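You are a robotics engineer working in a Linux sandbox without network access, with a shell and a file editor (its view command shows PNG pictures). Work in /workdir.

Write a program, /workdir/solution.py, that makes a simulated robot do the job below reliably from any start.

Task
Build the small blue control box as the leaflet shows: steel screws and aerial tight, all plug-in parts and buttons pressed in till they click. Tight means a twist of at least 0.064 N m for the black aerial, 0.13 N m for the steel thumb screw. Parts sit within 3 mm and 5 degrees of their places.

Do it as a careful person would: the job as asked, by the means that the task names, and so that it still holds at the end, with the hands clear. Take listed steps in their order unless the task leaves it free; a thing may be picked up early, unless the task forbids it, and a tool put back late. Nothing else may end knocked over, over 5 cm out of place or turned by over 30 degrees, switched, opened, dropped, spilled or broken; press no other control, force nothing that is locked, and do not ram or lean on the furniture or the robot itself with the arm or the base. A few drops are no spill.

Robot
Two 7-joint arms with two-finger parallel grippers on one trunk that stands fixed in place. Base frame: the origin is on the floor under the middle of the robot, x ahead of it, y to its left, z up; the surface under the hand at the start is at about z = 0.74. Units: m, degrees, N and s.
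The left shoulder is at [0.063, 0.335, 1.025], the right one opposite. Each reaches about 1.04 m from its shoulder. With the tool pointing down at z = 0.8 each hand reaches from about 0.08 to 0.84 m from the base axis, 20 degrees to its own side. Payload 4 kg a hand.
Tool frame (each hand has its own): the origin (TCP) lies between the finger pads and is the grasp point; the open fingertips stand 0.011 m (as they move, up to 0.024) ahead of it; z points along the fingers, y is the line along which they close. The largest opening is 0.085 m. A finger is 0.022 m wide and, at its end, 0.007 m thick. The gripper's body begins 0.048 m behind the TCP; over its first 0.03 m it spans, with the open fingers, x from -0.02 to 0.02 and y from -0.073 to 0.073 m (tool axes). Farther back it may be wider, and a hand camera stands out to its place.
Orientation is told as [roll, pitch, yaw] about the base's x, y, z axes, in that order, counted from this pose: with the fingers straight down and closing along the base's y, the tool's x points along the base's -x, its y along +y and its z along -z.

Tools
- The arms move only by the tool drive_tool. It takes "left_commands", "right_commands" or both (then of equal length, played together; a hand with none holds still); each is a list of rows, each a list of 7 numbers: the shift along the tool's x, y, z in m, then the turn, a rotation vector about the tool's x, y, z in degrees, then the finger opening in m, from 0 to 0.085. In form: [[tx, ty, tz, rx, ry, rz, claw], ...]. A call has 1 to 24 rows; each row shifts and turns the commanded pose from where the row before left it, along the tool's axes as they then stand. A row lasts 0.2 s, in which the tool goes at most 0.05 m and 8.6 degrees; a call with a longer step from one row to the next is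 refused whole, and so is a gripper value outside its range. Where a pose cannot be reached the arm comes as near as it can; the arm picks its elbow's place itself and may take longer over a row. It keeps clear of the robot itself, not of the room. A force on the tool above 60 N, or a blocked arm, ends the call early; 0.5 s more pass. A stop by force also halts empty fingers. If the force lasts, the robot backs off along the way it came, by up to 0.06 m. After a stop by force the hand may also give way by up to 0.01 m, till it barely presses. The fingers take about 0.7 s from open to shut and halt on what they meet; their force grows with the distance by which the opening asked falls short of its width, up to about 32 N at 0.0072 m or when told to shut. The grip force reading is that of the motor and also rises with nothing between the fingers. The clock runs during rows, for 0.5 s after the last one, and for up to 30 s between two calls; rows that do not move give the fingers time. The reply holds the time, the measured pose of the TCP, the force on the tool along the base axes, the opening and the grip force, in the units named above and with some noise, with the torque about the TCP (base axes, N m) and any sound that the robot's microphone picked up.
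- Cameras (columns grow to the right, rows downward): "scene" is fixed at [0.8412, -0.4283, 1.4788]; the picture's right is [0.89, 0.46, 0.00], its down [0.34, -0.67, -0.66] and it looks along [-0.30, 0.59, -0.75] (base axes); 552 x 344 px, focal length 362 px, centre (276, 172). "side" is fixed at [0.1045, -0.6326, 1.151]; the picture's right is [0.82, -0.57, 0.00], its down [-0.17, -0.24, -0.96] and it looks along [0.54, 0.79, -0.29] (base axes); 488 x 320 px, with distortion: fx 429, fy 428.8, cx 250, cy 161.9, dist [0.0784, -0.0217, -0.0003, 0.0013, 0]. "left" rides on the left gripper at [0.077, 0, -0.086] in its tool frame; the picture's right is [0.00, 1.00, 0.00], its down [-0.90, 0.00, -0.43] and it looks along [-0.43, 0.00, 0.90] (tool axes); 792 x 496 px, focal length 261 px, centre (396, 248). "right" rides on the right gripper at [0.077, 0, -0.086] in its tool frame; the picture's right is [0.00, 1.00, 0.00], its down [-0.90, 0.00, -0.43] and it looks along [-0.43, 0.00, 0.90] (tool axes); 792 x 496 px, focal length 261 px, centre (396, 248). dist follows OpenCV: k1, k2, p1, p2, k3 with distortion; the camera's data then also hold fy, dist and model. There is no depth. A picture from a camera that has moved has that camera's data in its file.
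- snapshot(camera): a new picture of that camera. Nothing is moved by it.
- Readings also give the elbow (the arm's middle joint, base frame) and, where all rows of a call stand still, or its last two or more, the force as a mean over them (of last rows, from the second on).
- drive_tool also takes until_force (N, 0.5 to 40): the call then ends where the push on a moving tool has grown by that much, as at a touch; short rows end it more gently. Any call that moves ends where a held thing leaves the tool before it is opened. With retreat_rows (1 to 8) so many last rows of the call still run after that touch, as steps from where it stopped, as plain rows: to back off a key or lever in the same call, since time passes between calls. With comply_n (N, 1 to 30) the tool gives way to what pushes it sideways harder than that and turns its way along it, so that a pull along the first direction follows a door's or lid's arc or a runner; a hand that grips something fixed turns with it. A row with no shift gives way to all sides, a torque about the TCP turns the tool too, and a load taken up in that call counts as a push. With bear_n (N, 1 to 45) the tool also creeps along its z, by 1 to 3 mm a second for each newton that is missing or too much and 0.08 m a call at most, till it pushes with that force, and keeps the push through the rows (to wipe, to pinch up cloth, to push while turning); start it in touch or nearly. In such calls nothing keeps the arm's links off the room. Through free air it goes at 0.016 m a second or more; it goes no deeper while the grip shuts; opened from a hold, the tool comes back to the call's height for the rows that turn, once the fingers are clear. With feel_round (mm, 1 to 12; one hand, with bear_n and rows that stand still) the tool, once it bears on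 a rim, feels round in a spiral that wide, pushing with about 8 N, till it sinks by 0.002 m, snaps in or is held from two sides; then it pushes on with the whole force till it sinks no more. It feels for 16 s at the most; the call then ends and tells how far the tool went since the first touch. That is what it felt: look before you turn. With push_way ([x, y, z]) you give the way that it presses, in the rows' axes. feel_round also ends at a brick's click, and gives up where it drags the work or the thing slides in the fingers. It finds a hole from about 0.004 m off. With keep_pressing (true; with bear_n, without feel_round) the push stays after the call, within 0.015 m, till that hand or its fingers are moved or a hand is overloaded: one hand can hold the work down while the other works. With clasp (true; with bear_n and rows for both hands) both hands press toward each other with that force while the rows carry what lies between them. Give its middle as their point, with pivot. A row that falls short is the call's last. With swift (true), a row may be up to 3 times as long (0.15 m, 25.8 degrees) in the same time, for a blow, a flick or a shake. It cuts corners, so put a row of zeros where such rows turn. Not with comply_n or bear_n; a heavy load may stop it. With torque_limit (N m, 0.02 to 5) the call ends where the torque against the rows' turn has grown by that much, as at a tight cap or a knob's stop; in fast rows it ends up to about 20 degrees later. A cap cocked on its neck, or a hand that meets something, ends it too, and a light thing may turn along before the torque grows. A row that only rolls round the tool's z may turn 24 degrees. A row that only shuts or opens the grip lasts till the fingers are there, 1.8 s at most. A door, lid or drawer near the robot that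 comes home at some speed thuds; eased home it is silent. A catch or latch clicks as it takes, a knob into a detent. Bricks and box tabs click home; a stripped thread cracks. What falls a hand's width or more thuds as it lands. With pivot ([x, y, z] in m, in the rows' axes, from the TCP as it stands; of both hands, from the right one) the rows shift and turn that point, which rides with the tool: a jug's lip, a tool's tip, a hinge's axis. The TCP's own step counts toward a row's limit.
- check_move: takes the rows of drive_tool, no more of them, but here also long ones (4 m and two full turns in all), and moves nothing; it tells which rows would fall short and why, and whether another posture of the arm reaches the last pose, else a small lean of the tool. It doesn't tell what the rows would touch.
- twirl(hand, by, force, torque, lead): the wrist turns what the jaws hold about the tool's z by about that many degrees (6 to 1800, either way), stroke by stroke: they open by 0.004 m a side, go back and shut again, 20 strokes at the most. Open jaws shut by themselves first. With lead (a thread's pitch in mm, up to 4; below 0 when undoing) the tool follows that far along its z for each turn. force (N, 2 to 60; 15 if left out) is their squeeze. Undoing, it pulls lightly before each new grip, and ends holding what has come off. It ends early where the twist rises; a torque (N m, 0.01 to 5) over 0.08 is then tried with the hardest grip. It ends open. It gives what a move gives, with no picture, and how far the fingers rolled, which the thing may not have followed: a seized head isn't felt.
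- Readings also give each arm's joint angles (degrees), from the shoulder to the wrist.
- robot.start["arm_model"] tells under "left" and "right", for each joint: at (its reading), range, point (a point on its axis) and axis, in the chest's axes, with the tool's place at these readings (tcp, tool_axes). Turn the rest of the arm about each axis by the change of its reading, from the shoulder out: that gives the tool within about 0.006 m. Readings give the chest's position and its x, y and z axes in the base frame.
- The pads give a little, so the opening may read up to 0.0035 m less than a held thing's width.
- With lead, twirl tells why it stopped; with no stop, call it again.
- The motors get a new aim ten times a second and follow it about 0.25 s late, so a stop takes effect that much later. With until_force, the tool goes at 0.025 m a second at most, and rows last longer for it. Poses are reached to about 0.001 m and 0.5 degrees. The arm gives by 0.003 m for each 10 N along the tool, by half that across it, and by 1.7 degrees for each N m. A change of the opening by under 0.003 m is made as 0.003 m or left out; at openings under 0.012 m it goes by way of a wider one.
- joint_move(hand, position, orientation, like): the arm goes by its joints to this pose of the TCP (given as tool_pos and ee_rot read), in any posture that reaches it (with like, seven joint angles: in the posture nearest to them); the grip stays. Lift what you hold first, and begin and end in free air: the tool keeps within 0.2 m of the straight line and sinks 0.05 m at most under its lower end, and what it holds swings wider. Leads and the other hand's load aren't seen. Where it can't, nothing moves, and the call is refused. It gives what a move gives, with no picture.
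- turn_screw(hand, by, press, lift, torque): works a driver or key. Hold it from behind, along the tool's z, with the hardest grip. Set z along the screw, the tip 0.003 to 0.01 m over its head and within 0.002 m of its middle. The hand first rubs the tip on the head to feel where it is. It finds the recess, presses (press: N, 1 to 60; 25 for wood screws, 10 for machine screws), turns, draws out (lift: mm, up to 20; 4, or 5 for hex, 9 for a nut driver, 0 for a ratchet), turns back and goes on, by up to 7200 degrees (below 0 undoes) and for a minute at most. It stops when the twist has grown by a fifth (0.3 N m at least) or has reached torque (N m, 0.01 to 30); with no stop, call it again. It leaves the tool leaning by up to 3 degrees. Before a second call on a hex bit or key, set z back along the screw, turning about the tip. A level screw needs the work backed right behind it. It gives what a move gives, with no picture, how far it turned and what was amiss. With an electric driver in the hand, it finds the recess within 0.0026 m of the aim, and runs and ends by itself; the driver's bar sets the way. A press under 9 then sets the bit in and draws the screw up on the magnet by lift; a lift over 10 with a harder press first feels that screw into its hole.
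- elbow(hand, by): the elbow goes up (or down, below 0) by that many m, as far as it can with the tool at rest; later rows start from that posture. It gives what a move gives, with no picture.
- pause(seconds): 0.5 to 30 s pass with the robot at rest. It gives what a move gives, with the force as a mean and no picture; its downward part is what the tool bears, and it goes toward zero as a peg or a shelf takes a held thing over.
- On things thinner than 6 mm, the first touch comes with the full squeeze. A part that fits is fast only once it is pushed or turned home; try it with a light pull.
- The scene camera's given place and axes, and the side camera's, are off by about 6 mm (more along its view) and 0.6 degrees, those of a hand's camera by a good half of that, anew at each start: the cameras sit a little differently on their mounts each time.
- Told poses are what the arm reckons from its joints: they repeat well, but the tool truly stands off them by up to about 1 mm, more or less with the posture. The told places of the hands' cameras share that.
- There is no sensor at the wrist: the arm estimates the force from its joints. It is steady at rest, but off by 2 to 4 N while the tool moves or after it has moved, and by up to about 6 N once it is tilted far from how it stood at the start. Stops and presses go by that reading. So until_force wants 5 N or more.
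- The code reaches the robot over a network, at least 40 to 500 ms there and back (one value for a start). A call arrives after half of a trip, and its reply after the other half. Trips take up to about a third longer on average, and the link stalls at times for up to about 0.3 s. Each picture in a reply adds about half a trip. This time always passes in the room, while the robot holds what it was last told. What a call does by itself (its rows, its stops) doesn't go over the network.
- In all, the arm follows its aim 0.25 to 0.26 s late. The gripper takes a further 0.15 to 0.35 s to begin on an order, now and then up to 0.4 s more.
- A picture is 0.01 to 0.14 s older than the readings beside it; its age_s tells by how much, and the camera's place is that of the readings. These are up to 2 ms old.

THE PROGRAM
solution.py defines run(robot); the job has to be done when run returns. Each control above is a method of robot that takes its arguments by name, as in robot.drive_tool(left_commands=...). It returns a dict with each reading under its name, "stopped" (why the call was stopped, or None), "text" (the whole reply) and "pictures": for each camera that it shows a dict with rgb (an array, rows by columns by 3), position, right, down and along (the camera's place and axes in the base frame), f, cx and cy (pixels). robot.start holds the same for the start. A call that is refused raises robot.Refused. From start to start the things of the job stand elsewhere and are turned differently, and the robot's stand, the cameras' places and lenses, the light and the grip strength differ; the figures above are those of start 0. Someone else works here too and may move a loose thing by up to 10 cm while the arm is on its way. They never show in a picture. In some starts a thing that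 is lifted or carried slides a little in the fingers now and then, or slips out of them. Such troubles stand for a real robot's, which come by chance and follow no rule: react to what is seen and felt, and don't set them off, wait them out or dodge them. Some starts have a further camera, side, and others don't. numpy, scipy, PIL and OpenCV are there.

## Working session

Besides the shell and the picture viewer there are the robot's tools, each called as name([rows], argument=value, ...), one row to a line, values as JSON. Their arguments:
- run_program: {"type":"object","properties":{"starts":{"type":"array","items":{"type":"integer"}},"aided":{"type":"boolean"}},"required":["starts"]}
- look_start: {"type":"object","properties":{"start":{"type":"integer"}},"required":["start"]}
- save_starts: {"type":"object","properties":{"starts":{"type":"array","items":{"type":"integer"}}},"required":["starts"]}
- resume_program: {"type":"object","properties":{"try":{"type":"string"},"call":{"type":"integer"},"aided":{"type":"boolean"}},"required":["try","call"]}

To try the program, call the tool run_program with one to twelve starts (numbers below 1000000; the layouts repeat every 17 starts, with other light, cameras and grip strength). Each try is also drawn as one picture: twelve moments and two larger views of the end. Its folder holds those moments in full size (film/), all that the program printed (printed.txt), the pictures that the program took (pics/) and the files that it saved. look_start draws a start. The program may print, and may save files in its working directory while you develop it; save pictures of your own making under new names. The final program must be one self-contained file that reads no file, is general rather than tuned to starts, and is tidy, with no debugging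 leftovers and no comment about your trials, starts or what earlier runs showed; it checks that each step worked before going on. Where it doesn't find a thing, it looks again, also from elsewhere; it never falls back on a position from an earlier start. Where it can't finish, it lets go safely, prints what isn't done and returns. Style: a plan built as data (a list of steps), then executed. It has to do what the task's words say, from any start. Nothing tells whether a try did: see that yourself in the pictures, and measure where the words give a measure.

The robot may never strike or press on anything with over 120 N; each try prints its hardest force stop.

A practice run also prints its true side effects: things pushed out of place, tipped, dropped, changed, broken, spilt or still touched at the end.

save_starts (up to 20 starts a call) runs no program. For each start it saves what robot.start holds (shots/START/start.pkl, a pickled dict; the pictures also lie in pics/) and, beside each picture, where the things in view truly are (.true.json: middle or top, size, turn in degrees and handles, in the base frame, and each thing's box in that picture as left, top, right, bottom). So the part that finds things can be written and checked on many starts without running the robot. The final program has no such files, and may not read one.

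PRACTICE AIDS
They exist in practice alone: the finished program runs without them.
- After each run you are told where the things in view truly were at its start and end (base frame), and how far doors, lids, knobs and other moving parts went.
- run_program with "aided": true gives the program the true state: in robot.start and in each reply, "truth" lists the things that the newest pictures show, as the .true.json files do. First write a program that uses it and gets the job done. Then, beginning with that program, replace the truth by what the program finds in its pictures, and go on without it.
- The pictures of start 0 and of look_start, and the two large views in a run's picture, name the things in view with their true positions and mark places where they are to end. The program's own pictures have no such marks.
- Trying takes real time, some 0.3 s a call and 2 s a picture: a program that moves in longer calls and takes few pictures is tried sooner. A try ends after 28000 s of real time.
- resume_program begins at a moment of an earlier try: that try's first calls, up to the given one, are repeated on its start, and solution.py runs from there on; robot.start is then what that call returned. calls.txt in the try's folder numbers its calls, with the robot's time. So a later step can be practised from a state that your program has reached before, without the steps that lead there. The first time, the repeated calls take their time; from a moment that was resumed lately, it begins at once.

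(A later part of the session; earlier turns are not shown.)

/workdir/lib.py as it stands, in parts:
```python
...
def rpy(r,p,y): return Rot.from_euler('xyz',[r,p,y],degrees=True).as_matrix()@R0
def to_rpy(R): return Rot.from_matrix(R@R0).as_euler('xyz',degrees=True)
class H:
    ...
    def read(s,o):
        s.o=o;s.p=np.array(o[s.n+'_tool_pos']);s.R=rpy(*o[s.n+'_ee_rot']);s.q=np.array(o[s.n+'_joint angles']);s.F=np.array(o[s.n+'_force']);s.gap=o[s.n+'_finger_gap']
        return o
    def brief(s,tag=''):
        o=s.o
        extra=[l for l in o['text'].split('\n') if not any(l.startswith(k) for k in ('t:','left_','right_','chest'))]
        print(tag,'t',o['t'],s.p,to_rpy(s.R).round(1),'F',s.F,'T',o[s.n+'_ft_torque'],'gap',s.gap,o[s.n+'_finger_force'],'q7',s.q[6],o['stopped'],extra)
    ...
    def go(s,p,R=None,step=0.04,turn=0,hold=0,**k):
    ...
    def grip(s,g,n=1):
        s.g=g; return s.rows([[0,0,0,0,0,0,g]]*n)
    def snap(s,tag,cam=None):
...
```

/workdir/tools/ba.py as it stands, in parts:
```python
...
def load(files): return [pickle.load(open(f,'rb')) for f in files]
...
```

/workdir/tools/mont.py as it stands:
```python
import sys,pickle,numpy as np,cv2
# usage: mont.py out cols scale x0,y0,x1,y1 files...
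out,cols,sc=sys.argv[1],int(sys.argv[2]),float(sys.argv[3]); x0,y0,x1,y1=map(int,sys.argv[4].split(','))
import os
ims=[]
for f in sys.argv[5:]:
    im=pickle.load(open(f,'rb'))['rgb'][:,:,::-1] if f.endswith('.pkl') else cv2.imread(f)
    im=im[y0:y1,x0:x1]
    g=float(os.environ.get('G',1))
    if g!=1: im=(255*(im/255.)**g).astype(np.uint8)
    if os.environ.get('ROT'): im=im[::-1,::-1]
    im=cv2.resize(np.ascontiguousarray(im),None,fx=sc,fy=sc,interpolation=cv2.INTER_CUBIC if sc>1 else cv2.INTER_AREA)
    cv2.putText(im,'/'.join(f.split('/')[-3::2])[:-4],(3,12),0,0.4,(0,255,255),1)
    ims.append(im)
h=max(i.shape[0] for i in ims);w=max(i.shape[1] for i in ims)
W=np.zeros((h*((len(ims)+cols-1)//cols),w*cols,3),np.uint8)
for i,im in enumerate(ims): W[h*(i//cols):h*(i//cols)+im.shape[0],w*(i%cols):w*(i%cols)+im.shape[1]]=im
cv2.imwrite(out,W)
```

View /workdir/view/a.png

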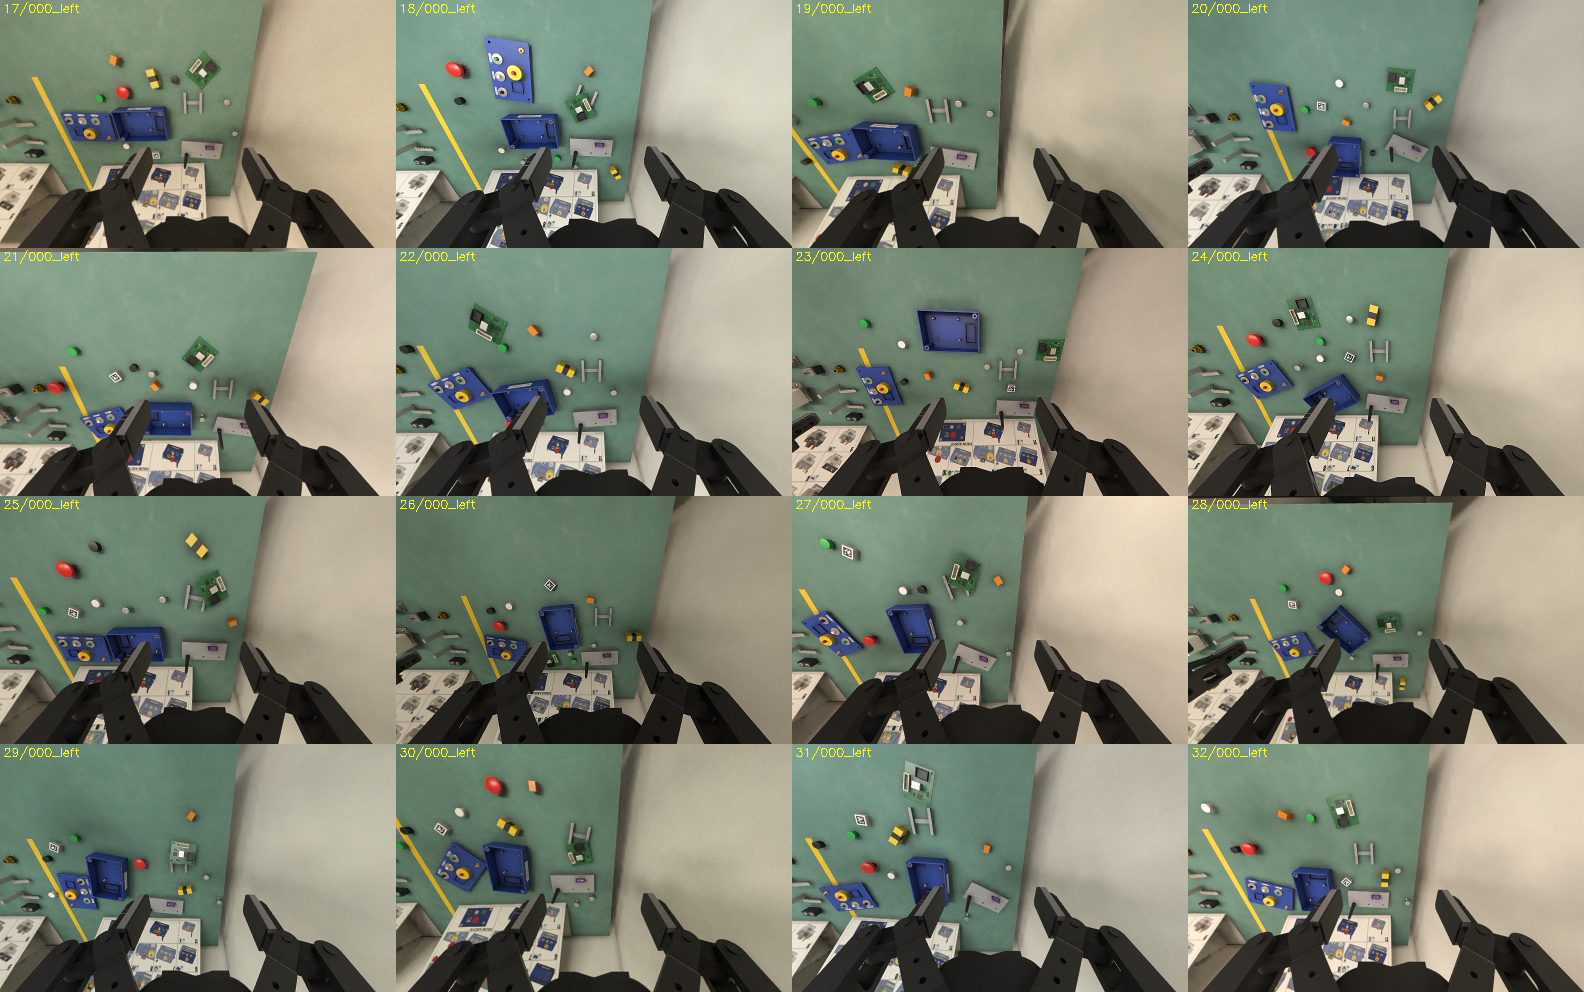

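```bash
cd /workdir && cat > tools/fingers.py <<'E'
import sys,pickle,numpy as np,cv2
from scipy.optimize import least_squares
from scipy.sparse import lil_matrix
from scipy.spatial.transform import Rotation as Rot
RC=np.array([[0,1,0],[-.9026,0,-.4305],[-.4305,0,.9026]]).T; TC=np.array([76.8,0,-86.2]); F=261.;C=np.array([395.5,247.5])
def cam(d): return RC@Rot.from_rotvec(np.radians(d[3:])).as_matrix(),TC+RC@d[:3]
def proj(P,d):
    R,t=cam(d);Q=(P-t)@R;return Q[...,:2]/Q[...,2:]*F+C
def back(uv,d,ax,val):
    R,t=cam(d);r=R@np.r_[(np.array(uv)-C)/F,1];return t+r*(val-t[ax])/r[ax]
d0=np.array([-.66,1.54,-6,.02,-.19,-.2])
# ordered so that the dark side is on the right-hand (image) side when walking a->b
L=[((291,286),(304,286),0,11),((306.5,290),(309.7,316),1,-42.6),((307,327),(285,381),0,-11),((108,412.5),(41,488),0,13.5),((138,378.5),(108,412.5),0,13.5),
((237.5,488),(223,424),0,19.5),((275,390),(299,438),0,19.5),((204,430),(175,488),0,-13.5),((189,368.3),(210,362.7),0,6.5),((342,411.5),(365,411.5),0,-10),((371,412.3),(393,419),0,-10),((241,342),(254,323),0,6.5)]
L[3]=((41,488),(138,378.5),0,13.5); del L[4]
E0=np.array([[back(a,d0,ax,v),back(b,d0,ax,v)] for a,b,ax,v in L])
def samples(E):
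    t=np.linspace(0,1,10)[None,:,None];P=E[:,:1]+t*(E[:,1:]-E[:,:1]);T=np.broadcast_to(E[:,1:]-E[:,:1],P.shape);m=np.array([1,-1,1])
    return np.r_[P.reshape(-1,3),(P*m).reshape(-1,3)],np.r_[T.reshape(-1,3),-(T*m).reshape(-1,3)]
def normals(P,T,d):
    uv=proj(P,d);t=proj(P+T*.01,d)-uv;t/=np.linalg.norm(t,axis=1)[:,None];return uv,np.c_[t[:,1],-t[:,0]]  # outward
def search(img,uv,n,k):
    s=np.arange(-k-1,k+1.01,.25);tg=np.c_[-n[:,1],n[:,0]];pr=0
    for o in(-1,0,1):
        q=(uv+tg*o)[:,None]+n[:,None]*s[None,:,None];pr=pr+cv2.remap(img,q[...,0].astype('f'),q[...,1].astype('f'),cv2.INTER_CUBIC,borderMode=cv2.BORDER_REPLICATE)/3
    g=pr[:,4:]-pr[:,:-4];s=s[2:-2];i=np.argmax(g*np.exp(-.5*(s/k)**2),1).clip(1,len(s)-2);r=np.arange(len(g))
    for _ in range(3): i=(i+np.argmax([g[r,i-1],g[r,i],g[r,i+1]],0)-1).clip(1,len(s)-2)
    a,b,c=g[r,i-1],g[r,i],g[r,i+1]
    return s[i]+.25*np.clip(.5*(a-c)/(a-2*b+c-1e-9),-1,1),b
def gray(rgb): return cv2.GaussianBlur(rgb.astype('f').max(2),(0,0),.5)
def one(img,E,d=None):
    P,T=samples(E)
    if d is None:
        lg=cv2.GaussianBlur(np.log(img+10),(0,0),2);gx=cv2.Sobel(lg,-1,1,0)/8;gy=cv2.Sobel(lg,-1,0,1)/8;uv,n=normals(P,T,np.zeros(6))
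        G=np.stack(np.meshgrid(np.arange(-8,8.1,.8),np.arange(-8,8.1,.8),np.arange(-12,12.1,1.5)),-1).reshape(-1,3)
        Q=((P-TC)@RC)[None]-G[:,None];u=(Q[...,:2]/Q[...,2:]*F+C).astype('f')
        sc=np.clip(cv2.remap(gx,u[...,0],u[...,1],1)*n[:,0]+cv2.remap(gy,u[...,0],u[...,1],1)*n[:,1],-.08,.12).mean(1);d=np.r_[G[sc.argmax()],0,0,0]
        ks=(6,4,2,2)
    else: ks=(2,2)
    for k in ks:
        uv,n=normals(P,T,d);o,g=search(img,uv,n,k);ok=(g>6)&(uv[:,1]<492);tg=uv+n*o[:,None]
        d=least_squares(lambda d:np.r_[((proj(P,d)-tg)*n).sum(1)[ok],d/[3,3,5,.4,.4,.4]*.3],d,loss='cauchy',f_scale=k/6).x
    return d,(ok,tg,n)
if __name__=='__main__':
    I=[gray(pickle.load(open(f'shots/{s}/start.pkl','rb'))['pictures'][h]['rgb']) for s in range(57) for h in('left','right')]
    E=E0.copy();D=[None]*len(I)
    for it in range(4):
        r=[one(i,E,d if it!=1 else None) for i,d in zip(I,D)];D=np.array([a for a,b in r]);O=[b for a,b in r];ne=E.size
        U=(E0[:,1]-E0[:,0]);U/=np.linalg.norm(U,axis=1)[:,None]
        def f(x):
            E=x[:ne].reshape(E0.shape);P,T=samples(E);D=x[ne:].reshape(-1,6);out=[]
            for d,(ok,tg,n) in zip(D,O):
                e=((proj(P,d)-tg)*n).sum(1)*ok/.3;out.append(np.r_[np.sign(e)*np.sqrt(np.log1p(e*e))*.5,d/[2,2,3,.25,.25,.25]])
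            return np.r_[np.concatenate(out),((E-E0)/5).ravel(),(((E-E0)*U[:,None]).sum(2)).ravel()]
        m=len(samples(E)[0])+6;x=np.r_[E.ravel(),D.ravel()]
        for _ in range(6):
            r0=f(x);J=np.zeros((len(r0),len(x)),'f')
            for j in range(ne): y=x.copy();y[j]+=1e-4;J[:,j]=(f(y)-r0)/1e-4
            for j in range(6):
                y=x.copy();y[ne+j::6]+=1e-4;c=(f(y)-r0)/1e-4
                for i in range(len(I)): J[i*m:(i+1)*m,ne+6*i+j]=c[i*m:(i+1)*m]
            from scipy.sparse import csr_matrix
            J=csr_matrix(J).astype('d');dx=np.linalg.solve((J.T@J).toarray(),-J.T@r0)
            for a in(1,.5,.25,.1):
                if (f(x+a*dx)**2).sum()<(r0**2).sum(): x=x+a*dx;break
        E=x[:ne].reshape(E0.shape);D=x[ne:].reshape(-1,6);P,T=samples(E)
        res=np.array([np.where(ok,((proj(P,d)-tg)*n).sum(1),np.nan) for d,(ok,tg,n) in zip(D,O)])
        print(it,D.mean(0).round(2),D.std(0).round(2),np.nanmedian(abs(res)),np.nanmedian(abs(res),1).max());sys.stdout.flush()
    print(E.reshape(-1,6).round(2));print(np.nanmedian(abs(res).reshape(len(I),2,-1,10),(0,1,3)).round(2));print(D[:6].round(2));print(abs(D).max(0));np.save('tools/fingersE.npy',E)
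E
time python3 tools/fingers.py
```

```text
0 [ 0.16  0.18  0.31  0.   -0.01  0.01] [1.94 1.91 3.67 0.19 0.22 0.22] 0.12671442511738024 0.31846741761362124
1 [ 0.17  0.15  0.63  0.01 -0.01  0.02] [1.93 1.93 3.66 0.18 0.21 0.21] 0.1258987403906209 0.20864001111564
2 [ 0.18  0.15  0.62  0.01 -0.01  0.02] [1.93 1.93 3.67 0.18 0.21 0.22] 0.13682780095329758 0.23438486024053498
3 [ 0.18  0.15  0.63  0.01 -0.01  0.02] [1.93 1.93 3.66 0.18 0.21 0.22] 0.13779226151063467 0.24474428732083242
[[ 12.49 -48.54   5.37  12.2  -42.63   5.48]
 [  7.67 -40.93   7.48  -6.6  -41.18   7.76]
 [ -7.9  -41.06   4.87  -7.68 -40.9  -24.4 ]
 [ 14.43 -67.68 -66.44  14.23 -70.95 -42.27]
 [ 19.33 -27.86 -68.25  19.27 -37.05 -57.47]
 [ 18.79 -29.09 -49.31  18.99 -19.85 -60.11]
 [ -8.81 -59.88 -40.24  -9.01 -58.05 -55.44]
 [  9.36 -66.41 -35.69   9.5  -60.86 -33.88]
 [ 11.77 -18.87 -49.26  12.73 -11.11 -49.79]
 [ 11.27 -12.21 -48.76  12.86  -6.09 -50.07]
 [  9.34 -53.86 -22.03   9.58 -53.62 -12.09]]
[0.25 0.13 0.16 0.06 0.14 0.1  0.19 0.09 0.15 0.43 0.1 ]
[[-0.72  1.62 -4.02 -0.09 -0.19 -0.3 ]
 [-2.29 -3.12 -6.02  0.02  0.17 -0.09]
 [ 1.07  1.15  4.88  0.14  0.13  0.03]
 [ 0.29  0.13 -1.36  0.09 -0.24  0.06]
 [-1.49 -4.48  2.88  0.26  0.14 -0.16]
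 [-0.47 -1.84 -1.53  0.05  0.17 -0.28]]
[4.78723955 4.99739125 9.56120471 0.63036345 0.47986448 0.61389419]
real	0m45.073s
user	0m43.419s
sys	0m4.512s
```

```bash
cd /workdir && cat >> lib.py <<'E'

class Kin:
    def __init__(s,start,n):
        m=start['arm_model'][n]; c=np.array(start['chest position'])
        s.at=np.array(m['at']);s.pt=np.array(m['point'])+c;s.ax=np.array(m['axis']);s.ax/=np.linalg.norm(s.ax,axis=1)[:,None]
        s.tcp=np.array(m['tcp'])+c;s.R=np.array(m['tool_axes']).T;s.rng=np.array(m['range'])
    def fk(s,q):
        Rs=Rot.from_rotvec(s.ax*(q-s.at)[:,None],degrees=True).as_matrix();R=np.eye(3);t=np.zeros(3);P=[];A=[]
        for i in range(7):
            P.append(R@s.pt[i]+t);A.append(R@s.ax[i]);t=t+R@(s.pt[i]-Rs[i]@s.pt[i]);R=R@Rs[i]
        return R@s.tcp+t,R@s.R,np.array(P),np.array(A)
    def ik(s,p,R,q3=0):
        w=p-R[:,2]*0.3095-s.pt[1];az=np.degrees(np.arctan2(w[1],w[0]))
        q=np.array([az*s.ax[0,2],45,q3,70,0,65,0.]);_,Rq,_,A=s.fk(q)
        q[6]=np.degrees(np.arctan2(np.cross(Rq[:,0],R[:,0])@A[6],Rq[:,0]@R[:,0]));fr=[0,1,3,4,5,6]
        for _ in range(40):
            pq,Rq,P,A=s.fk(q);e=np.r_[p-pq,Rot.from_matrix(R@Rq.T).as_rotvec()]
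            if abs(e).max()<1e-4: q[6]=(q[6]+180)%360-180; return q
            J=np.r_[np.cross(A,pq-P).T,A.T][:,fr];d=np.degrees(np.linalg.solve(J.T@J+1e-5*np.eye(6),J.T@e));q[fr]+=d*min(1,20/abs(d).max());q[3]=max(q[3],2)
def jm(h,p,R,q3=0):
    if not hasattr(h,'kin'): h.kin=Kin(h.r.start0 if hasattr(h,'x') else h.r.start,h.n)
    p=np.array(p,float);q=h.kin.ik(p,R,q3)
    if q is None: print('no ik',p); return
    o=h.read(h.r.joint_move(hand=h.n,position=p.tolist(),orientation=to_rpy(R).tolist(),like=q.tolist()))
    h.plan=q
    return o
np.set_printoptions(suppress=True,precision=4,linewidth=200)
E
cat > solution.py <<'E'
import sys; sys.path.insert(0,'/workdir')
from lib import *
def run(robot):
    L=H(robot,'left');Rr=H(robot,'right')
    jm(Rr,[0.45,-0.15,1.12],rpy(0,-85,90)); Rr.brief(); print(Rr.q,Rr.plan)
    for y,g in ((180,.085),(90,.085),(-90,.085),(-90,.03),(-45,0.03)):
        jm(L,[0.45,0.10,0.90],rpy(0,0,y)); L.brief(); print(L.q,L.plan)
        L.grip(g,3); Rr.read(L.o); Rr.snap(f'hand{y}_{g}')
        if g<.08: L.snap(f'own{y}')
    L.grip(.085,3)
    jm(Rr,[0.35,-0.35,1.0],rpy(0,0,180)); Rr.brief()
    def look(tag,c,yaw,h=0.80,tilt=-30,back=-0.01):
        R=rpy(0,tilt,yaw); p=np.array([c[0],c[1],h])-np.array([R[0,0],R[1,0],0])*back
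        try:
            L.go(L.p+[0,0,0.9-L.p[2]]); jm(L,[p[0],p[1],0.9],R); L.go(p,R,hold=2); L.brief(tag); L.snap(tag)
        except robot.Refused as e: print(tag,e)
    for y in (40,100): look(f'screw{y}',(.522,.33),y,back=.02)
    for y in (-50,50,100): look(f'board{y}',(.435,.255),y,back=.02)
    for y in (-60,45): look(f'batt{y}',(.455,.14),y,back=.02)
    for y in (-60,30,100): look(f'mush{y}',(.47,0),y,back=.02)
    for y in (30,100): look(f'lid{y}',(.56,-.10),y,h=.81,back=.02)
    for y in (80,130): look(f'tile{y}',(.72,.05),y,h=.84,tilt=-15,back=.01)
    for y in (-30,40,100): look(f'hold{y}',(.70,.25),y,h=.86,tilt=-25,back=.01)
    L.go(L.p+[0,0,0.9-L.p[2]]); L.grip(0,4)
    for name,c,z in (('table',(.35,.12),.74),('table2',(.55,-0.0),.74),('rim',(.6+.0535,.061),.784),('lid',(.622+.0,-.136+.07),.75),('lidstem',(.622+.018,-.136+.004),.772),('holder',(.712,.256),.763)):
        jm(L,[*c,0.87],rpy(0,0,90)); L.go([*c,z+.035],hold=2);L.brief(name); L.go([*c,z+.015],step=.001,until_force=5); L.brief(name); L.read(robot.pause(seconds=.5));L.brief();L.go([*c,0.87])
E
```

```text
(no output)
```

run_program(starts=[0], aided=true)

```text
start 0: the program ran to its end; ended at 289 s after 117 calls; force stops 0; side effects: none; picture: runs/007_start0/film.png
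truly, at the start (base frame, m): blue control box middle [0.6, 0.059, 0.762], turned -88.0 degrees; circuit board middle [0.435, 0.255, 0.75], turned 138.0 degrees; blue box lid middle [0.622, -0.136, 0.756], turned -91.0 degrees; orange relay middle [0.408, 0.013, 0.753], turned -117.0 degrees; radio card middle [0.694, 0.285, 0.759], turned -95.0 degrees; battery pack middle [0.455, 0.112, 0.754], turned -77.0 degrees; steel thumb screw middle [0.522, 0.33, 0.752], turned -149.0 degrees; steel thumb screw middle [0.633, 0.369, 0.752], turned 15.0 degrees; marker tile middle [0.737, 0.082, 0.747], turned -90.0 degrees; green run button middle [0.515, -0.066, 0.747], turned -106.0 degrees; white home button middle [0.695, -0.023, 0.747], turned -151.0 degrees; black grip button middle [0.459, 0.172, 0.747], turned -23.0 degrees; red stop mushroom middle [0.495, 0.015, 0.754], turned -73.0 degrees; black aerial middle [0.729, 0.199, 0.791], turned -95.0 degrees; board rest middle [0.53, 0.225, 0.746], turned -90.0 degrees; small parts holder middle [0.712, 0.256, 0.751], turned -95.0 degrees
truly, at the end (base frame, m): blue control box middle [0.6, 0.058, 0.762], turned -88.0 degrees; circuit board middle [0.435, 0.255, 0.75], turned 138.0 degrees; blue box lid middle [0.622, -0.136, 0.756], turned -91.0 degrees; orange relay middle [0.408, 0.013, 0.753], turned -117.0 degrees; radio card middle [0.694, 0.285, 0.759], turned -95.0 degrees; battery pack middle [0.455, 0.112, 0.754], turned -77.0 degrees; steel thumb screw middle [0.474, 0.344, 0.747], turned -123.0 degrees; steel thumb screw middle [0.633, 0.369, 0.752], turned 15.0 degrees; marker tile middle [0.737, 0.082, 0.747], turned -90.0 degrees; green run button middle [0.515, -0.066, 0.747], turned -106.0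 degrees; white home button middle [0.695, -0.023, 0.747], turned -151.0 degrees; black grip button middle [0.459, 0.172, 0.747], turned -23.0 degrees; red stop mushroom middle [0.495, 0.015, 0.754], turned -73.0 degrees; black aerial middle [0.729, 0.199, 0.791], turned -95.0 degrees; small parts holder middle [0.712, 0.256, 0.751], turned -95.0 degrees; board rest middle [0.53, 0.225, 0.746], turned -90.0 degrees
asked; the commanded pose now lies on the row's line, as far along as the tool got ["left joints allow a turn about the tool's z of: [130.0, -250.0]", 'hardest press of base, trunk or arm so far: 35 N', 'stops so far: 1', "stopped in row 17 (left hand): the force on the tool changed by as much as was asked; the commanded pose now lies on the row's line, as far along as the tool got"]
 t 261.4 [ 0.622  -0.0656  0.7732] [ 0.2  0.  90. ] F [ 1.4  0.  -0.8] T [0.2, 0.27, 0.16] gap 0.0 23.4 q7 54.4 None ['hardest press of base, trunk or arm so far: 35 N', 'stops so far: 1']
no ik [ 0.64  -0.132  0.87 ]
lidstem t 264.5 [ 0.6363 -0.1172  0.8218] [-0.4  0.2 90. ] F [ 0.1  0.4 -0.7] T [0.01, 0.05, -0.09] gap 0.0 23.4 q7 52.3 None ['left hand out of reach, approached as far as the arm can: row 3 (row 3: joint 4 at its end (1 is at the shoulder); short by 0.022 m and 0.0 degrees)', "left joints allow a turn about the tool's z of: [120.0, -220.0]", 'hardest press of base, trunk or arm so far: 35 N', 'stops so far: 1']
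lidstem t 273.8 [ 0.6362 -0.1278  0.7949] [-1.   0.3 89.9] F [ 0.9  0.4 -1. ] T [0.08, 0.16, 0.01] gap 0.0 23.8 q7 51.9 stopped in row 11 (left hand): the force on the tool changed by as much as was asked; the commanded pose now lies on the row's line, as far along as the tool got ["left joints allow a turn about the tool's z of: [120.0, -220.0]", 'hardest press of base, trunk or arm so far: 35 N', 'stops so far: 1', "stopped in row 11 (left hand): the force on the tool changed by as much as was asked; the commanded pose now lies on the row's line, as far along as the tool got"]
 t 275.0 [ 0.6364 -0.1277  0.7949] [-0.7  0.7 89.9] F [ 1.2 -0.3  0.2] T [0.06, 0.12, 0.06] gap 0.0 23.7 q7 52.0 None ['hardest press of base, trunk or arm so far: 35 N', 'stops so far: 1']
holder t 281.6 [0.7121 0.2564 0.7982] [-0.2  0.  90.2] F [ 1.1 -0.5 -0.9] T [0.1, 0.17, -0.1] gap 0.0 23.8 q7 84.0 None ["left joints allow a turn about the tool's z of: [110.0, -280.0]", 'hardest press of base, trunk or arm so far: 35 N', 'stops so far: 1']
holder t 286.5 [0.7121 0.2561 0.7773] [-0.1  0.  90.2] F [2.7 0.7 0. ] T [-0.03, 0.35, 0.16] gap 0.0 23.9 q7 83.9 None ["left joints allow a turn about the tool's z of: [110.0, -280.0]", 'hardest press of base, trunk or arm so far: 35 N', 'stops so far: 1']
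 t 287.7 [0.7121 0.2561 0.7775] [-0.2  0.  90.2] F [2.7 0.7 0.1] T [-0.04, 0.38, 0.15] gap 0.0 23.7 q7 83.9 None ['hardest press of base, trunk or arm so far: 35 N', 'stops so far: 1']
```

```bash
cd /workdir; sed 's/"left joints allow[^"]*",\?//; s/"right joints allow[^"]*",\?//' runs/005_start0/printed.txt | cut -c1-240
```

```text
sed: can't read runs/005_start0/printed.txt: No such file or directory
```

```bash
cd /workdir; sed 's/"left joints allow[^"]*",\?//; s/"right joints allow[^"]*",\?//; s/; the commanded pose now lies[^"[]*//g; s/the force on the tool changed by as much as was asked/F/g' runs/007_start0/printed.txt | cut -c1-220; head -12 runs/007_start0/calls.txt; S=runs/007_start0/snaps; ROT=1 G=0.6 python3 tools/mont.py view/a.png 4 1 200,0,600,400 $S/hand180* $S/hand90* $S/hand-90*
```

```text
 t 10.0 [ 0.4496 -0.1502  1.12  ] [ -1.9 -84.9  91.7] F [ 0.4 -3.7 -1.6] T [0.04, -0.3, -0.05] gap 0.0853 0.0 q7 -37.6 None []
[-19.3  29.9  -1.2 110.6 -72.3  96.9 -37.6] [-18.3358  29.9805   0.     110.4739 -72.555   97.61   -37.5696]
 t 17.2 [0.4498 0.0998 0.9   ] [  -0.2    0.1 -179.9] F [ 0.5  0.4 -1. ] T [0.1, 0.09, -0.02] gap 0.0853 0.0 q7 -30.9 None []
[ 30.5  28.3  -0.1  97.9   0.3  53.8 -30.9] [ 30.3572  28.2567   0.      98.007   -0.0025  53.7365 -30.355 ]
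 t 24.2 [0.4497 0.0997 0.9001] [-0.2 -0.1 90. ] F [-0.3  0.4 -1.4] T [0.19, -0.04, -0.08] gap 0.0853 0.1 q7 58.4 None []
[29.3 28.2 -1.8 98.1  1.3 53.6 58.4] [30.3558 28.2524  0.     98.0146 -0.0025 53.7331 59.6464]
 t 35.7 [0.4501 0.1002 0.9   ] [  0.2   0.  -89.9] F [-1.1  1.9 -1.1] T [-0.15, -0.15, -0.1] gap 0.0853 0.0 q7 -120.1 None []
[  30.9   28.1    0.7   98.2   -0.3   53.5 -120.1] [  30.3523   28.2579    0.       98.0048   -0.0025   53.7375 -120.3501]
 t 38.3 [0.4501 0.1003 0.9   ] [  0.2   0.  -89.9] F [-1.1  1.8 -1.1] T [-0.11, -0.15, -0.1] gap 0.0853 0.1 q7 -120.1 None []
[  30.8   28.1    0.7   98.2   -0.3   53.5 -120.1] [  30.3523   28.2579    0.       98.0048   -0.0025   53.7375 -120.3501]
 t 44.0 [0.4498 0.1    0.9001] [  0.    0.  -44.9] F [ 0.4  0.9 -0.2] T [0.04, 0.14, -0.08] gap 0.0304 0.1 q7 -164.3 None []
[  31.7   28.2    2.    98.    -1.2   53.8 -164.3] [  30.3505   28.256     0.       98.0082   -0.0025   53.736  -165.3483]
 t 52.4 [ 0.3499 -0.3503  1.0003] [   0.    -0.1 -180. ] F [ 1.1 -0.2 -0.4] T [0.02, 0.24, 0.15] gap 0.0853 0.0 q7 4.2 None []
screw40 t 68.5 [0.5352 0.3408 0.8   ] [  0.2 -29.8  40. ] F [ 0.7  2.6 -1.4] T [-0.26, 0.21, -0.21] gap 0.0847 0.0 q7 56.6 None []
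screw100 t 74.8 [0.519  0.3472 0.8001] [ -0.2 -30.2 100.1] F [ 1.7  2.4 -0.9] T [-0.11, 0.29, 0.14] gap 0.0847 0.1 q7 42.6 None []
board-50 t 85.8 [0.4466 0.2417 0.7998] [ -0.5 -29.9 -49.9] F [-0.3  0.5 -0.7] T [-0.08, 0.1, -0.08] gap 0.0847 0.1 q7 -21.7 None []
board50 t 97.2 [0.4457 0.2682 0.7996] [ -0.3 -30.1  50. ] F [ 1.4  2.6 -0.3] T [-0.33, 0.36, -0.08] gap 0.0847 0.0 q7 37.5 None []
board100 t 102.8 [0.4317 0.2728 0.7998] [ -0.2 -30.   99.8] F [ 1.1  1.4 -1.2] T [0.03, 0.27, 0.13] gap 0.0847 0.1 q7 31.1 None []
batt-60 t 114.1 [0.4615 0.1121 0.8098] [  0.7 -29.5 -61. ] F [ 0.4  1.2 -1.4] T [-0.13, 0.11, -0.25] gap 0.0847 0.0 q7 -61.7 stopped in row 4 (left hand): the arm was blocked (upper arm on something outside); the command
batt45 t 126.2 [0.4674 0.1518 0.7998] [ -0.2 -29.8  45. ] F [ 1.7  1.5 -0.4] T [-0.07, 0.34, 0.06] gap 0.0847 0.0 q7 48.2 None [ 'hardest press of base, trunk or arm so far: 35 N', 'stops so far: 1']
mush-60 t 139.4 [ 0.4787 -0.0144  0.8002] [ -0.1 -30.2 -59.7] F [ 0.2 -0.4 -1.4] T [0.03, 0.0, 0.03] gap 0.0847 0.0 q7 -96.2 None [ 'hardest press of base, trunk or arm so far: 35 N', 'stops so far: 1']
mush30 t 153.1 [0.4843 0.0087 0.7992] [  0.3 -30.   29.6] F [ 0.3  1.  -0.8] T [-0.05, 0.04, -0.12] gap 0.0847 0.0 q7 62.4 None [ 'hardest press of base, trunk or arm so far: 35 N', 'stops so far: 1']
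mush100 t 159.6 [0.467  0.0176 0.8005] [  0.  -30.2 100. ] F [ 0.9  1.  -1.1] T [0.03, 0.24, 0.13] gap 0.0847 0.0 q7 28.3 None [ 'hardest press of base, trunk or arm so far: 35 N', 'stops so far: 1']
lid30 t 166.7 [ 0.5744 -0.0914  0.8104] [ -0.1 -29.7  30.2] F [ 2.3  0.3 -1.2] T [0.21, 0.27, -0.07] gap 0.0847 0.0 q7 79.9 None [ 'hardest press of base, trunk or arm so far: 35 N', 'stops so far: 1']
no ik [ 0.557  -0.0829  0.9   ]
lid100 t 170.8 [ 0.562  -0.0848  0.8387] [ -0.5 -29.9  76.7] F [ 0.7  1.  -0.2] T [-0.03, 0.09, 0.12] gap 0.0847 0.1 q7 59.3 None ['left hand out of reach, approached as far as the arm can: row 7 (row 7: joint 4 at its e
no ik [0.7217 0.0595 0.9   ]
tile80 t 177.7 [0.7024 0.0443 0.8445] [ -0.7 -16.7  79.5] F [ 0.3  1.2 -0.7] T [-0.09, 0.04, 0.05] gap 0.0847 0.0 q7 72.7 None ['left hand out of reach, approached as far as the arm can: row 6 (row 6: joint 4 at its end 
no ik [0.7138 0.0574 0.9   ]
tile130 t 180.6 [0.7003 0.0462 0.8614] [ -1.1 -16.7  81.2] F [ 1.3  0.5 -0.3] T [0.08, 0.15, -0.09] gap 0.0847 0.1 q7 71.7 None ['left hand out of reach, approached as far as the arm can: row 1 (row 1: joint 4 at its end
hold-30 t 195.8 [0.708  0.246  0.8594] [ -0.2 -24.8 -30.1] F [ 1.1 -0.8 -0.4] T [0.16, 0.15, 0.01] gap 0.0847 0.1 q7 -134.8 None [ 'hardest press of base, trunk or arm so far: 35 N', 'stops so far: 1']
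hold40 t 211.9 [0.7065 0.2562 0.8596] [ -0.1 -25.3  40.1] F [ 0.8  1.2 -0.8] T [-0.04, 0.1, -0.18] gap 0.0847 0.1 q7 105.0 None [ 'hardest press of base, trunk or arm so far: 35 N', 'stops so far: 1']
hold100 t 218.1 [0.6983 0.2591 0.8601] [ -0.3 -25.1 100. ] F [ 1.   1.4 -0.9] T [-0.02, 0.09, 0.07] gap 0.0847 0.1 q7 61.2 None [ 'hardest press of base, trunk or arm so far: 35 N', 'stops so far: 1']
table t 228.4 [0.3494 0.1199 0.7748] [ 0.  -0.1 90.2] F [ 0.2 -0.1 -0.5] T [0.16, 0.01, -0.04] gap 0.0 23.7 q7 52.1 None [ 'hardest press of base, trunk or arm so far: 35 N', 'stops so far: 1']
table t 231.7 [0.3496 0.1197 0.7636] [ 0.  -0.1 90.2] F [1.  1.  0.9] T [0.01, 0.09, 0.01] gap 0.0 23.3 q7 51.9 stopped in row 13 (left hand): F[ 'hardest press of base, trunk or arm so far: 35 N', 'stops so far: 1', "st
 t 232.9 [0.3498 0.1196 0.7636] [ 0.  -0.1 90.2] F [1.2 1.  0.7] T [-0.02, 0.11, 0.0] gap 0.0 23.3 q7 51.9 None ['hardest press of base, trunk or arm so far: 35 N', 'stops so far: 1']
table2 t 239.2 [ 0.5503 -0.0004  0.8066] [-0.3  0.  90.3] F [-14.5  11.8  47.8] T [0.27, 0.57, 0.03] gap 0.0 23.5 q7 54.6 None [ 'hardest press of base, trunk or arm so far: 35 N', 'stops so far: 1']
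table2 t 240.8 [ 0.5512 -0.0006  0.8072] [-0.2  0.  90.3] F [-1.6  2.1  3.9] T [0.08, 0.21, 0.02] gap 0.0 23.8 q7 54.5 stopped in row 4 (left hand): F[ 'hardest press of base, trunk or arm so far: 35 N', 'stops so far: 1
 t 242.0 [ 0.5512 -0.0006  0.8071] [-0.3  0.1 90.3] F [-1.7  2.1  3.5] T [0.1, 0.2, 0.03] gap 0.0 23.5 q7 54.5 None ['hardest press of base, trunk or arm so far: 35 N', 'stops so far: 1']
rim t 246.4 [0.6538 0.0607 0.82  ] [ 0.2  0.  89.9] F [ 0.4  0.7 -0.9] T [0.04, 0.08, -0.03] gap 0.0 23.6 q7 65.3 None [ 'hardest press of base, trunk or arm so far: 35 N', 'stops so far: 1']
rim t 250.5 [0.6534 0.061  0.8073] [ 0.2  0.  89.9] F [-0.5  0.   0. ] T [0.17, -0.1, 0.07] gap 0.0 23.3 q7 65.2 stopped in row 17 (left hand): F[ 'hardest press of base, trunk or arm so far: 35 N', 'stops so far: 1', "s
 t 251.7 [0.6535 0.0609 0.8073] [ 0.2  0.  89.9] F [-0.5  0.   0.2] T [0.19, -0.07, 0.08] gap 0.0 23.2 q7 65.2 None ['hardest press of base, trunk or arm so far: 35 N', 'stops so far: 1']
lid t 256.1 [ 0.6218 -0.0655  0.7853] [ 0.2  0.  90. ] F [ 1.8  1.1 -1.5] T [0.02, 0.24, 0.0] gap 0.0 23.2 q7 54.4 None [ 'hardest press of base, trunk or arm so far: 35 N', 'stops so far: 1']
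lid t 260.2 [ 0.6219 -0.0655  0.7732] [ 0.2  0.  90. ] F [ 1.2  0.2 -0.1] T [0.19, 0.31, 0.15] gap 0.0 23.7 q7 54.4 stopped in row 17 (left hand): F[ 'hardest press of base, trunk or arm so far: 35 N', 'stops so far: 1',
 t 261.4 [ 0.622  -0.0656  0.7732] [ 0.2  0.  90. ] F [ 1.4  0.  -0.8] T [0.2, 0.27, 0.16] gap 0.0 23.4 q7 54.4 None ['hardest press of base, trunk or arm so far: 35 N', 'stops so far: 1']
no ik [ 0.64  -0.132  0.87 ]
lidstem t 264.5 [ 0.6363 -0.1172  0.8218] [-0.4  0.2 90. ] F [ 0.1  0.4 -0.7] T [0.01, 0.05, -0.09] gap 0.0 23.4 q7 52.3 None ['left hand out of reach, approached as far as the arm can: row 3 (row 3: joint 4 at its end (
lidstem t 273.8 [ 0.6362 -0.1278  0.7949] [-1.   0.3 89.9] F [ 0.9  0.4 -1. ] T [0.08, 0.16, 0.01] gap 0.0 23.8 q7 51.9 stopped in row 11 (left hand): F[ 'hardest press of base, trunk or arm so far: 35 N', 'stops so far:
 t 275.0 [ 0.6364 -0.1277  0.7949] [-0.7  0.7 89.9] F [ 1.2 -0.3  0.2] T [0.06, 0.12, 0.06] gap 0.0 23.7 q7 52.0 None ['hardest press of base, trunk or arm so far: 35 N', 'stops so far: 1']
holder t 281.6 [0.7121 0.2564 0.7982] [-0.2  0.  90.2] F [ 1.1 -0.5 -0.9] T [0.1, 0.17, -0.1] gap 0.0 23.8 q7 84.0 None [ 'hardest press of base, trunk or arm so far: 35 N', 'stops so far: 1']
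holder t 286.5 [0.7121 0.2561 0.7773] [-0.1  0.  90.2] F [2.7 0.7 0. ] T [-0.03, 0.35, 0.16] gap 0.0 23.9 q7 83.9 None [ 'hardest press of base, trunk or arm so far: 35 N', 'stops so far: 1']
 t 287.7 [0.7121 0.2561 0.7775] [-0.2  0.  90.2] F [2.7 0.7 0.1] T [-0.04, 0.38, 0.15] gap 0.0 23.7 q7 83.9 None ['hardest press of base, trunk or arm so far: 35 N', 'stops so far: 1']
1 10.0 s joint_move
2 17.2 s joint_move
3 18.5 s drive_tool
4 18.7 s snapshot
5 24.2 s joint_move
6 25.5 s drive_tool
7 25.7 s snapshot
8 35.7 s joint_move
9 37.0 s drive_tool
10 37.2 s snapshot
11 38.3 s joint_move
12 40.2 s drive_tool
```

View /workdir/view/a.png

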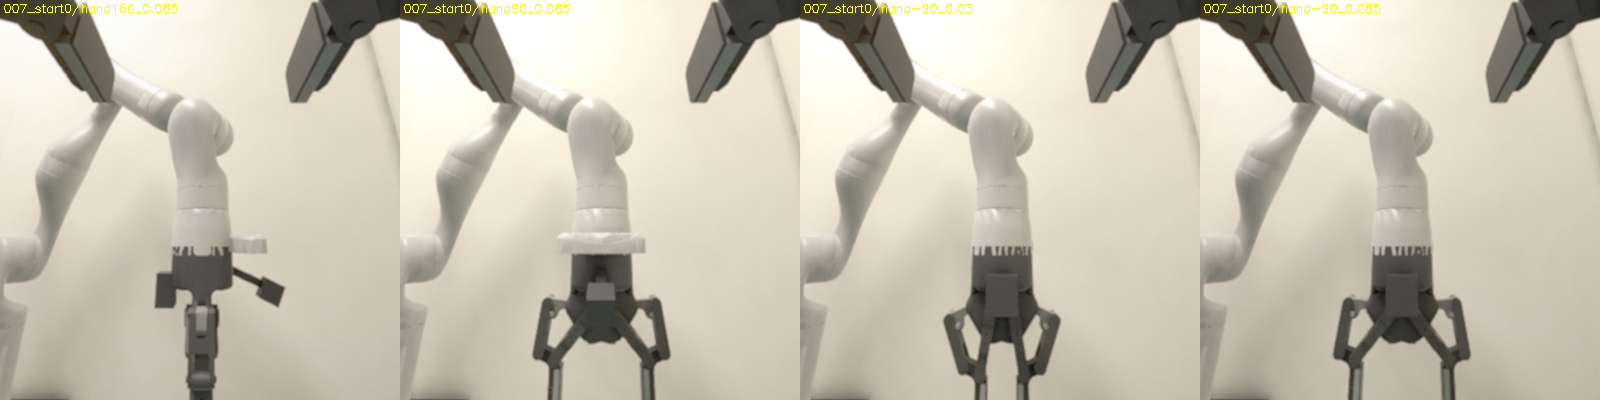

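```bash
cd /workdir; S=runs/007_start0/snaps; ROT=1 G=0.8 python3 tools/mont.py view/a.png 3 1 130,0,660,300 $S/screw* $S/board* $S/batt45* $S/mush* $S/lid30* $S/tile80* $S/hold*
```

```text
(no output)
```

View /workdir/view/a.png

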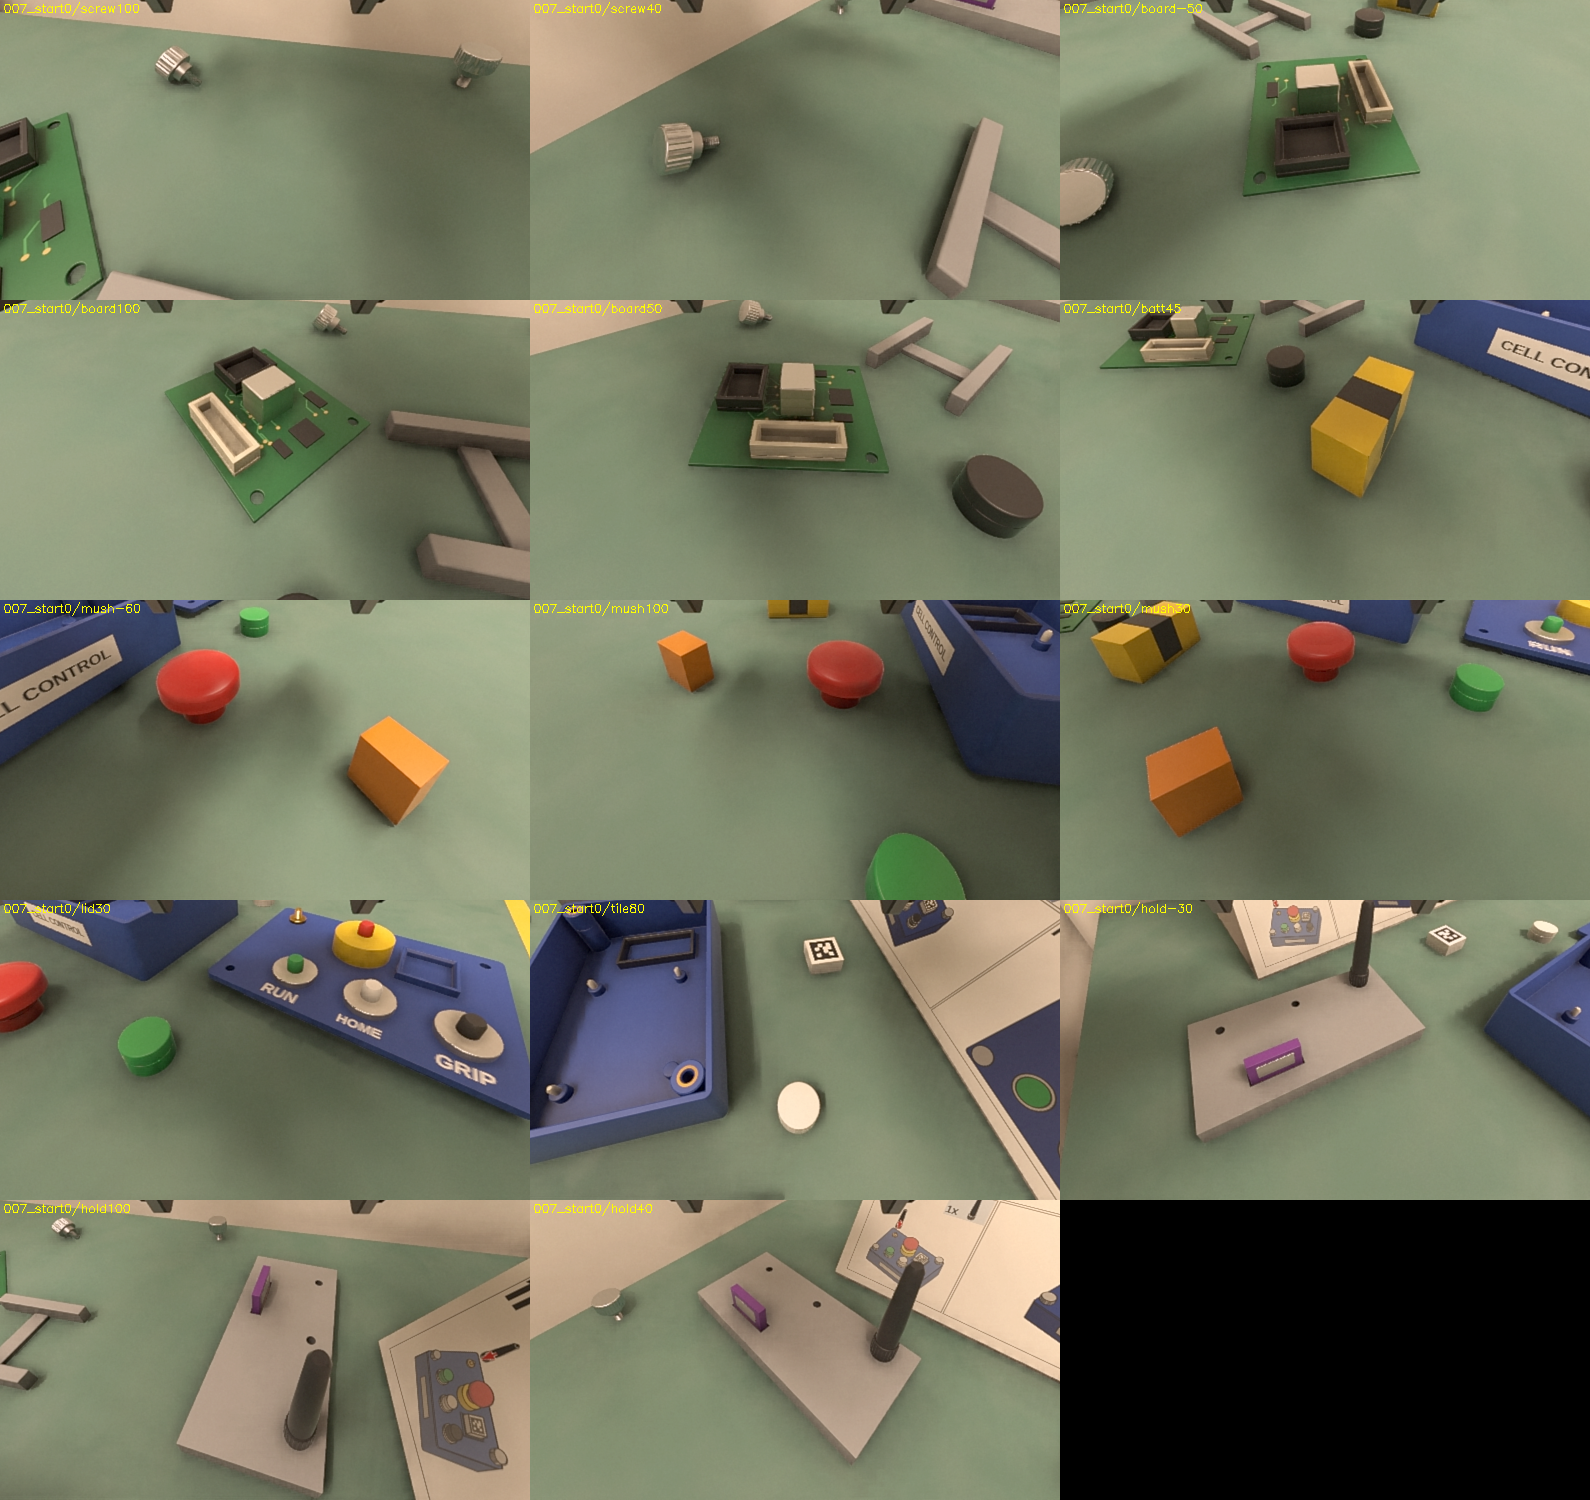

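```bash
cd /workdir; ls runs/007_start0/film; sed -n 18,32p runs/007_start0/calls.txt; python3 - <<'E'
import pickle,glob
for f in sorted(glob.glob('runs/007_start0/snaps/*.pkl'),key=lambda f:pickle.load(open(f,'rb'))['t'])[:11]:
    d=pickle.load(open(f,'rb')); print(d['tag'],d['t'],[(t['centre'],t['yaw'],t['tilt']) for t in d.get('truth',{'things':[]})['things'] if 'screw' in t['name']] if isinstance(d.get('truth'),dict) else [(t['centre'],t['yaw'],t['tilt']) for t in d.get('truth',[]) if 'screw' in t['name']])
E
python3 tools/mont.py view/a.png 4 2 220,100,420,220 $(ls runs/007_start0/film/* | head -4)
```

```text
00_0s.png
01_17s.png
02_41s.png
03_52s.png
04_84s.png
05_101s.png
06_138s.png
07_160s.png
08_194s.png
09_222s.png
10_264s.png
11_289s.png
18 45.9 s snapshot
19 47.9 s drive_tool
20 52.4 s joint_move
21 53.4 s drive_tool
22 66.7 s joint_move
23 68.5 s drive_tool
24 68.7 s snapshot
25 70.3 s drive_tool
26 73.1 s joint_move
27 74.8 s drive_tool
28 75.0 s snapshot
29 76.6 s drive_tool
30 83.6 s joint_move
31 85.8 s drive_tool
32 86.0 s snapshot
hand180_0.085 18.5 [([0.522, 0.33, 0.752], -149.0, 0), ([0.633, 0.369, 0.752], 15.0, 0)]
hand90_0.085 25.5 [([0.522, 0.33, 0.752], -149.0, 0), ([0.633, 0.369, 0.752], 15.0, 0)]
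hand-90_0.085 37.0 [([0.522, 0.33, 0.752], -149.0, 0), ([0.633, 0.369, 0.752], 15.0, 0)]
own-90 40.2 [([0.522, 0.33, 0.752], -149.0, 0), ([0.633, 0.369, 0.752], 15.0, 0)]
hand-90_0.03 40.2 [([0.522, 0.33, 0.752], -149.0, 0), ([0.633, 0.369, 0.752], 15.0, 0)]
hand-45_0.03 45.3 [([0.522, 0.33, 0.752], -149.0, 0), ([0.633, 0.369, 0.752], 15.0, 0)]
own-45 45.3 [([0.522, 0.33, 0.752], -149.0, 0), ([0.633, 0.369, 0.752], 15.0, 0)]
screw40 68.5 [([0.474, 0.344, 0.747], -123.0, 63), ([0.633, 0.369, 0.752], 15.0, 0)]
screw100 74.8 [([0.474, 0.344, 0.747], -123.0, 63), ([0.633, 0.369, 0.752], 15.0, 0)]
board-50 85.8 [([0.474, 0.344, 0.747], -123.0, 63), ([0.633, 0.369, 0.752], 15.0, 0)]
board50 97.2 [([0.474, 0.344, 0.747], -123.0, 63), ([0.633, 0.369, 0.752], 15.0, 0)]
```

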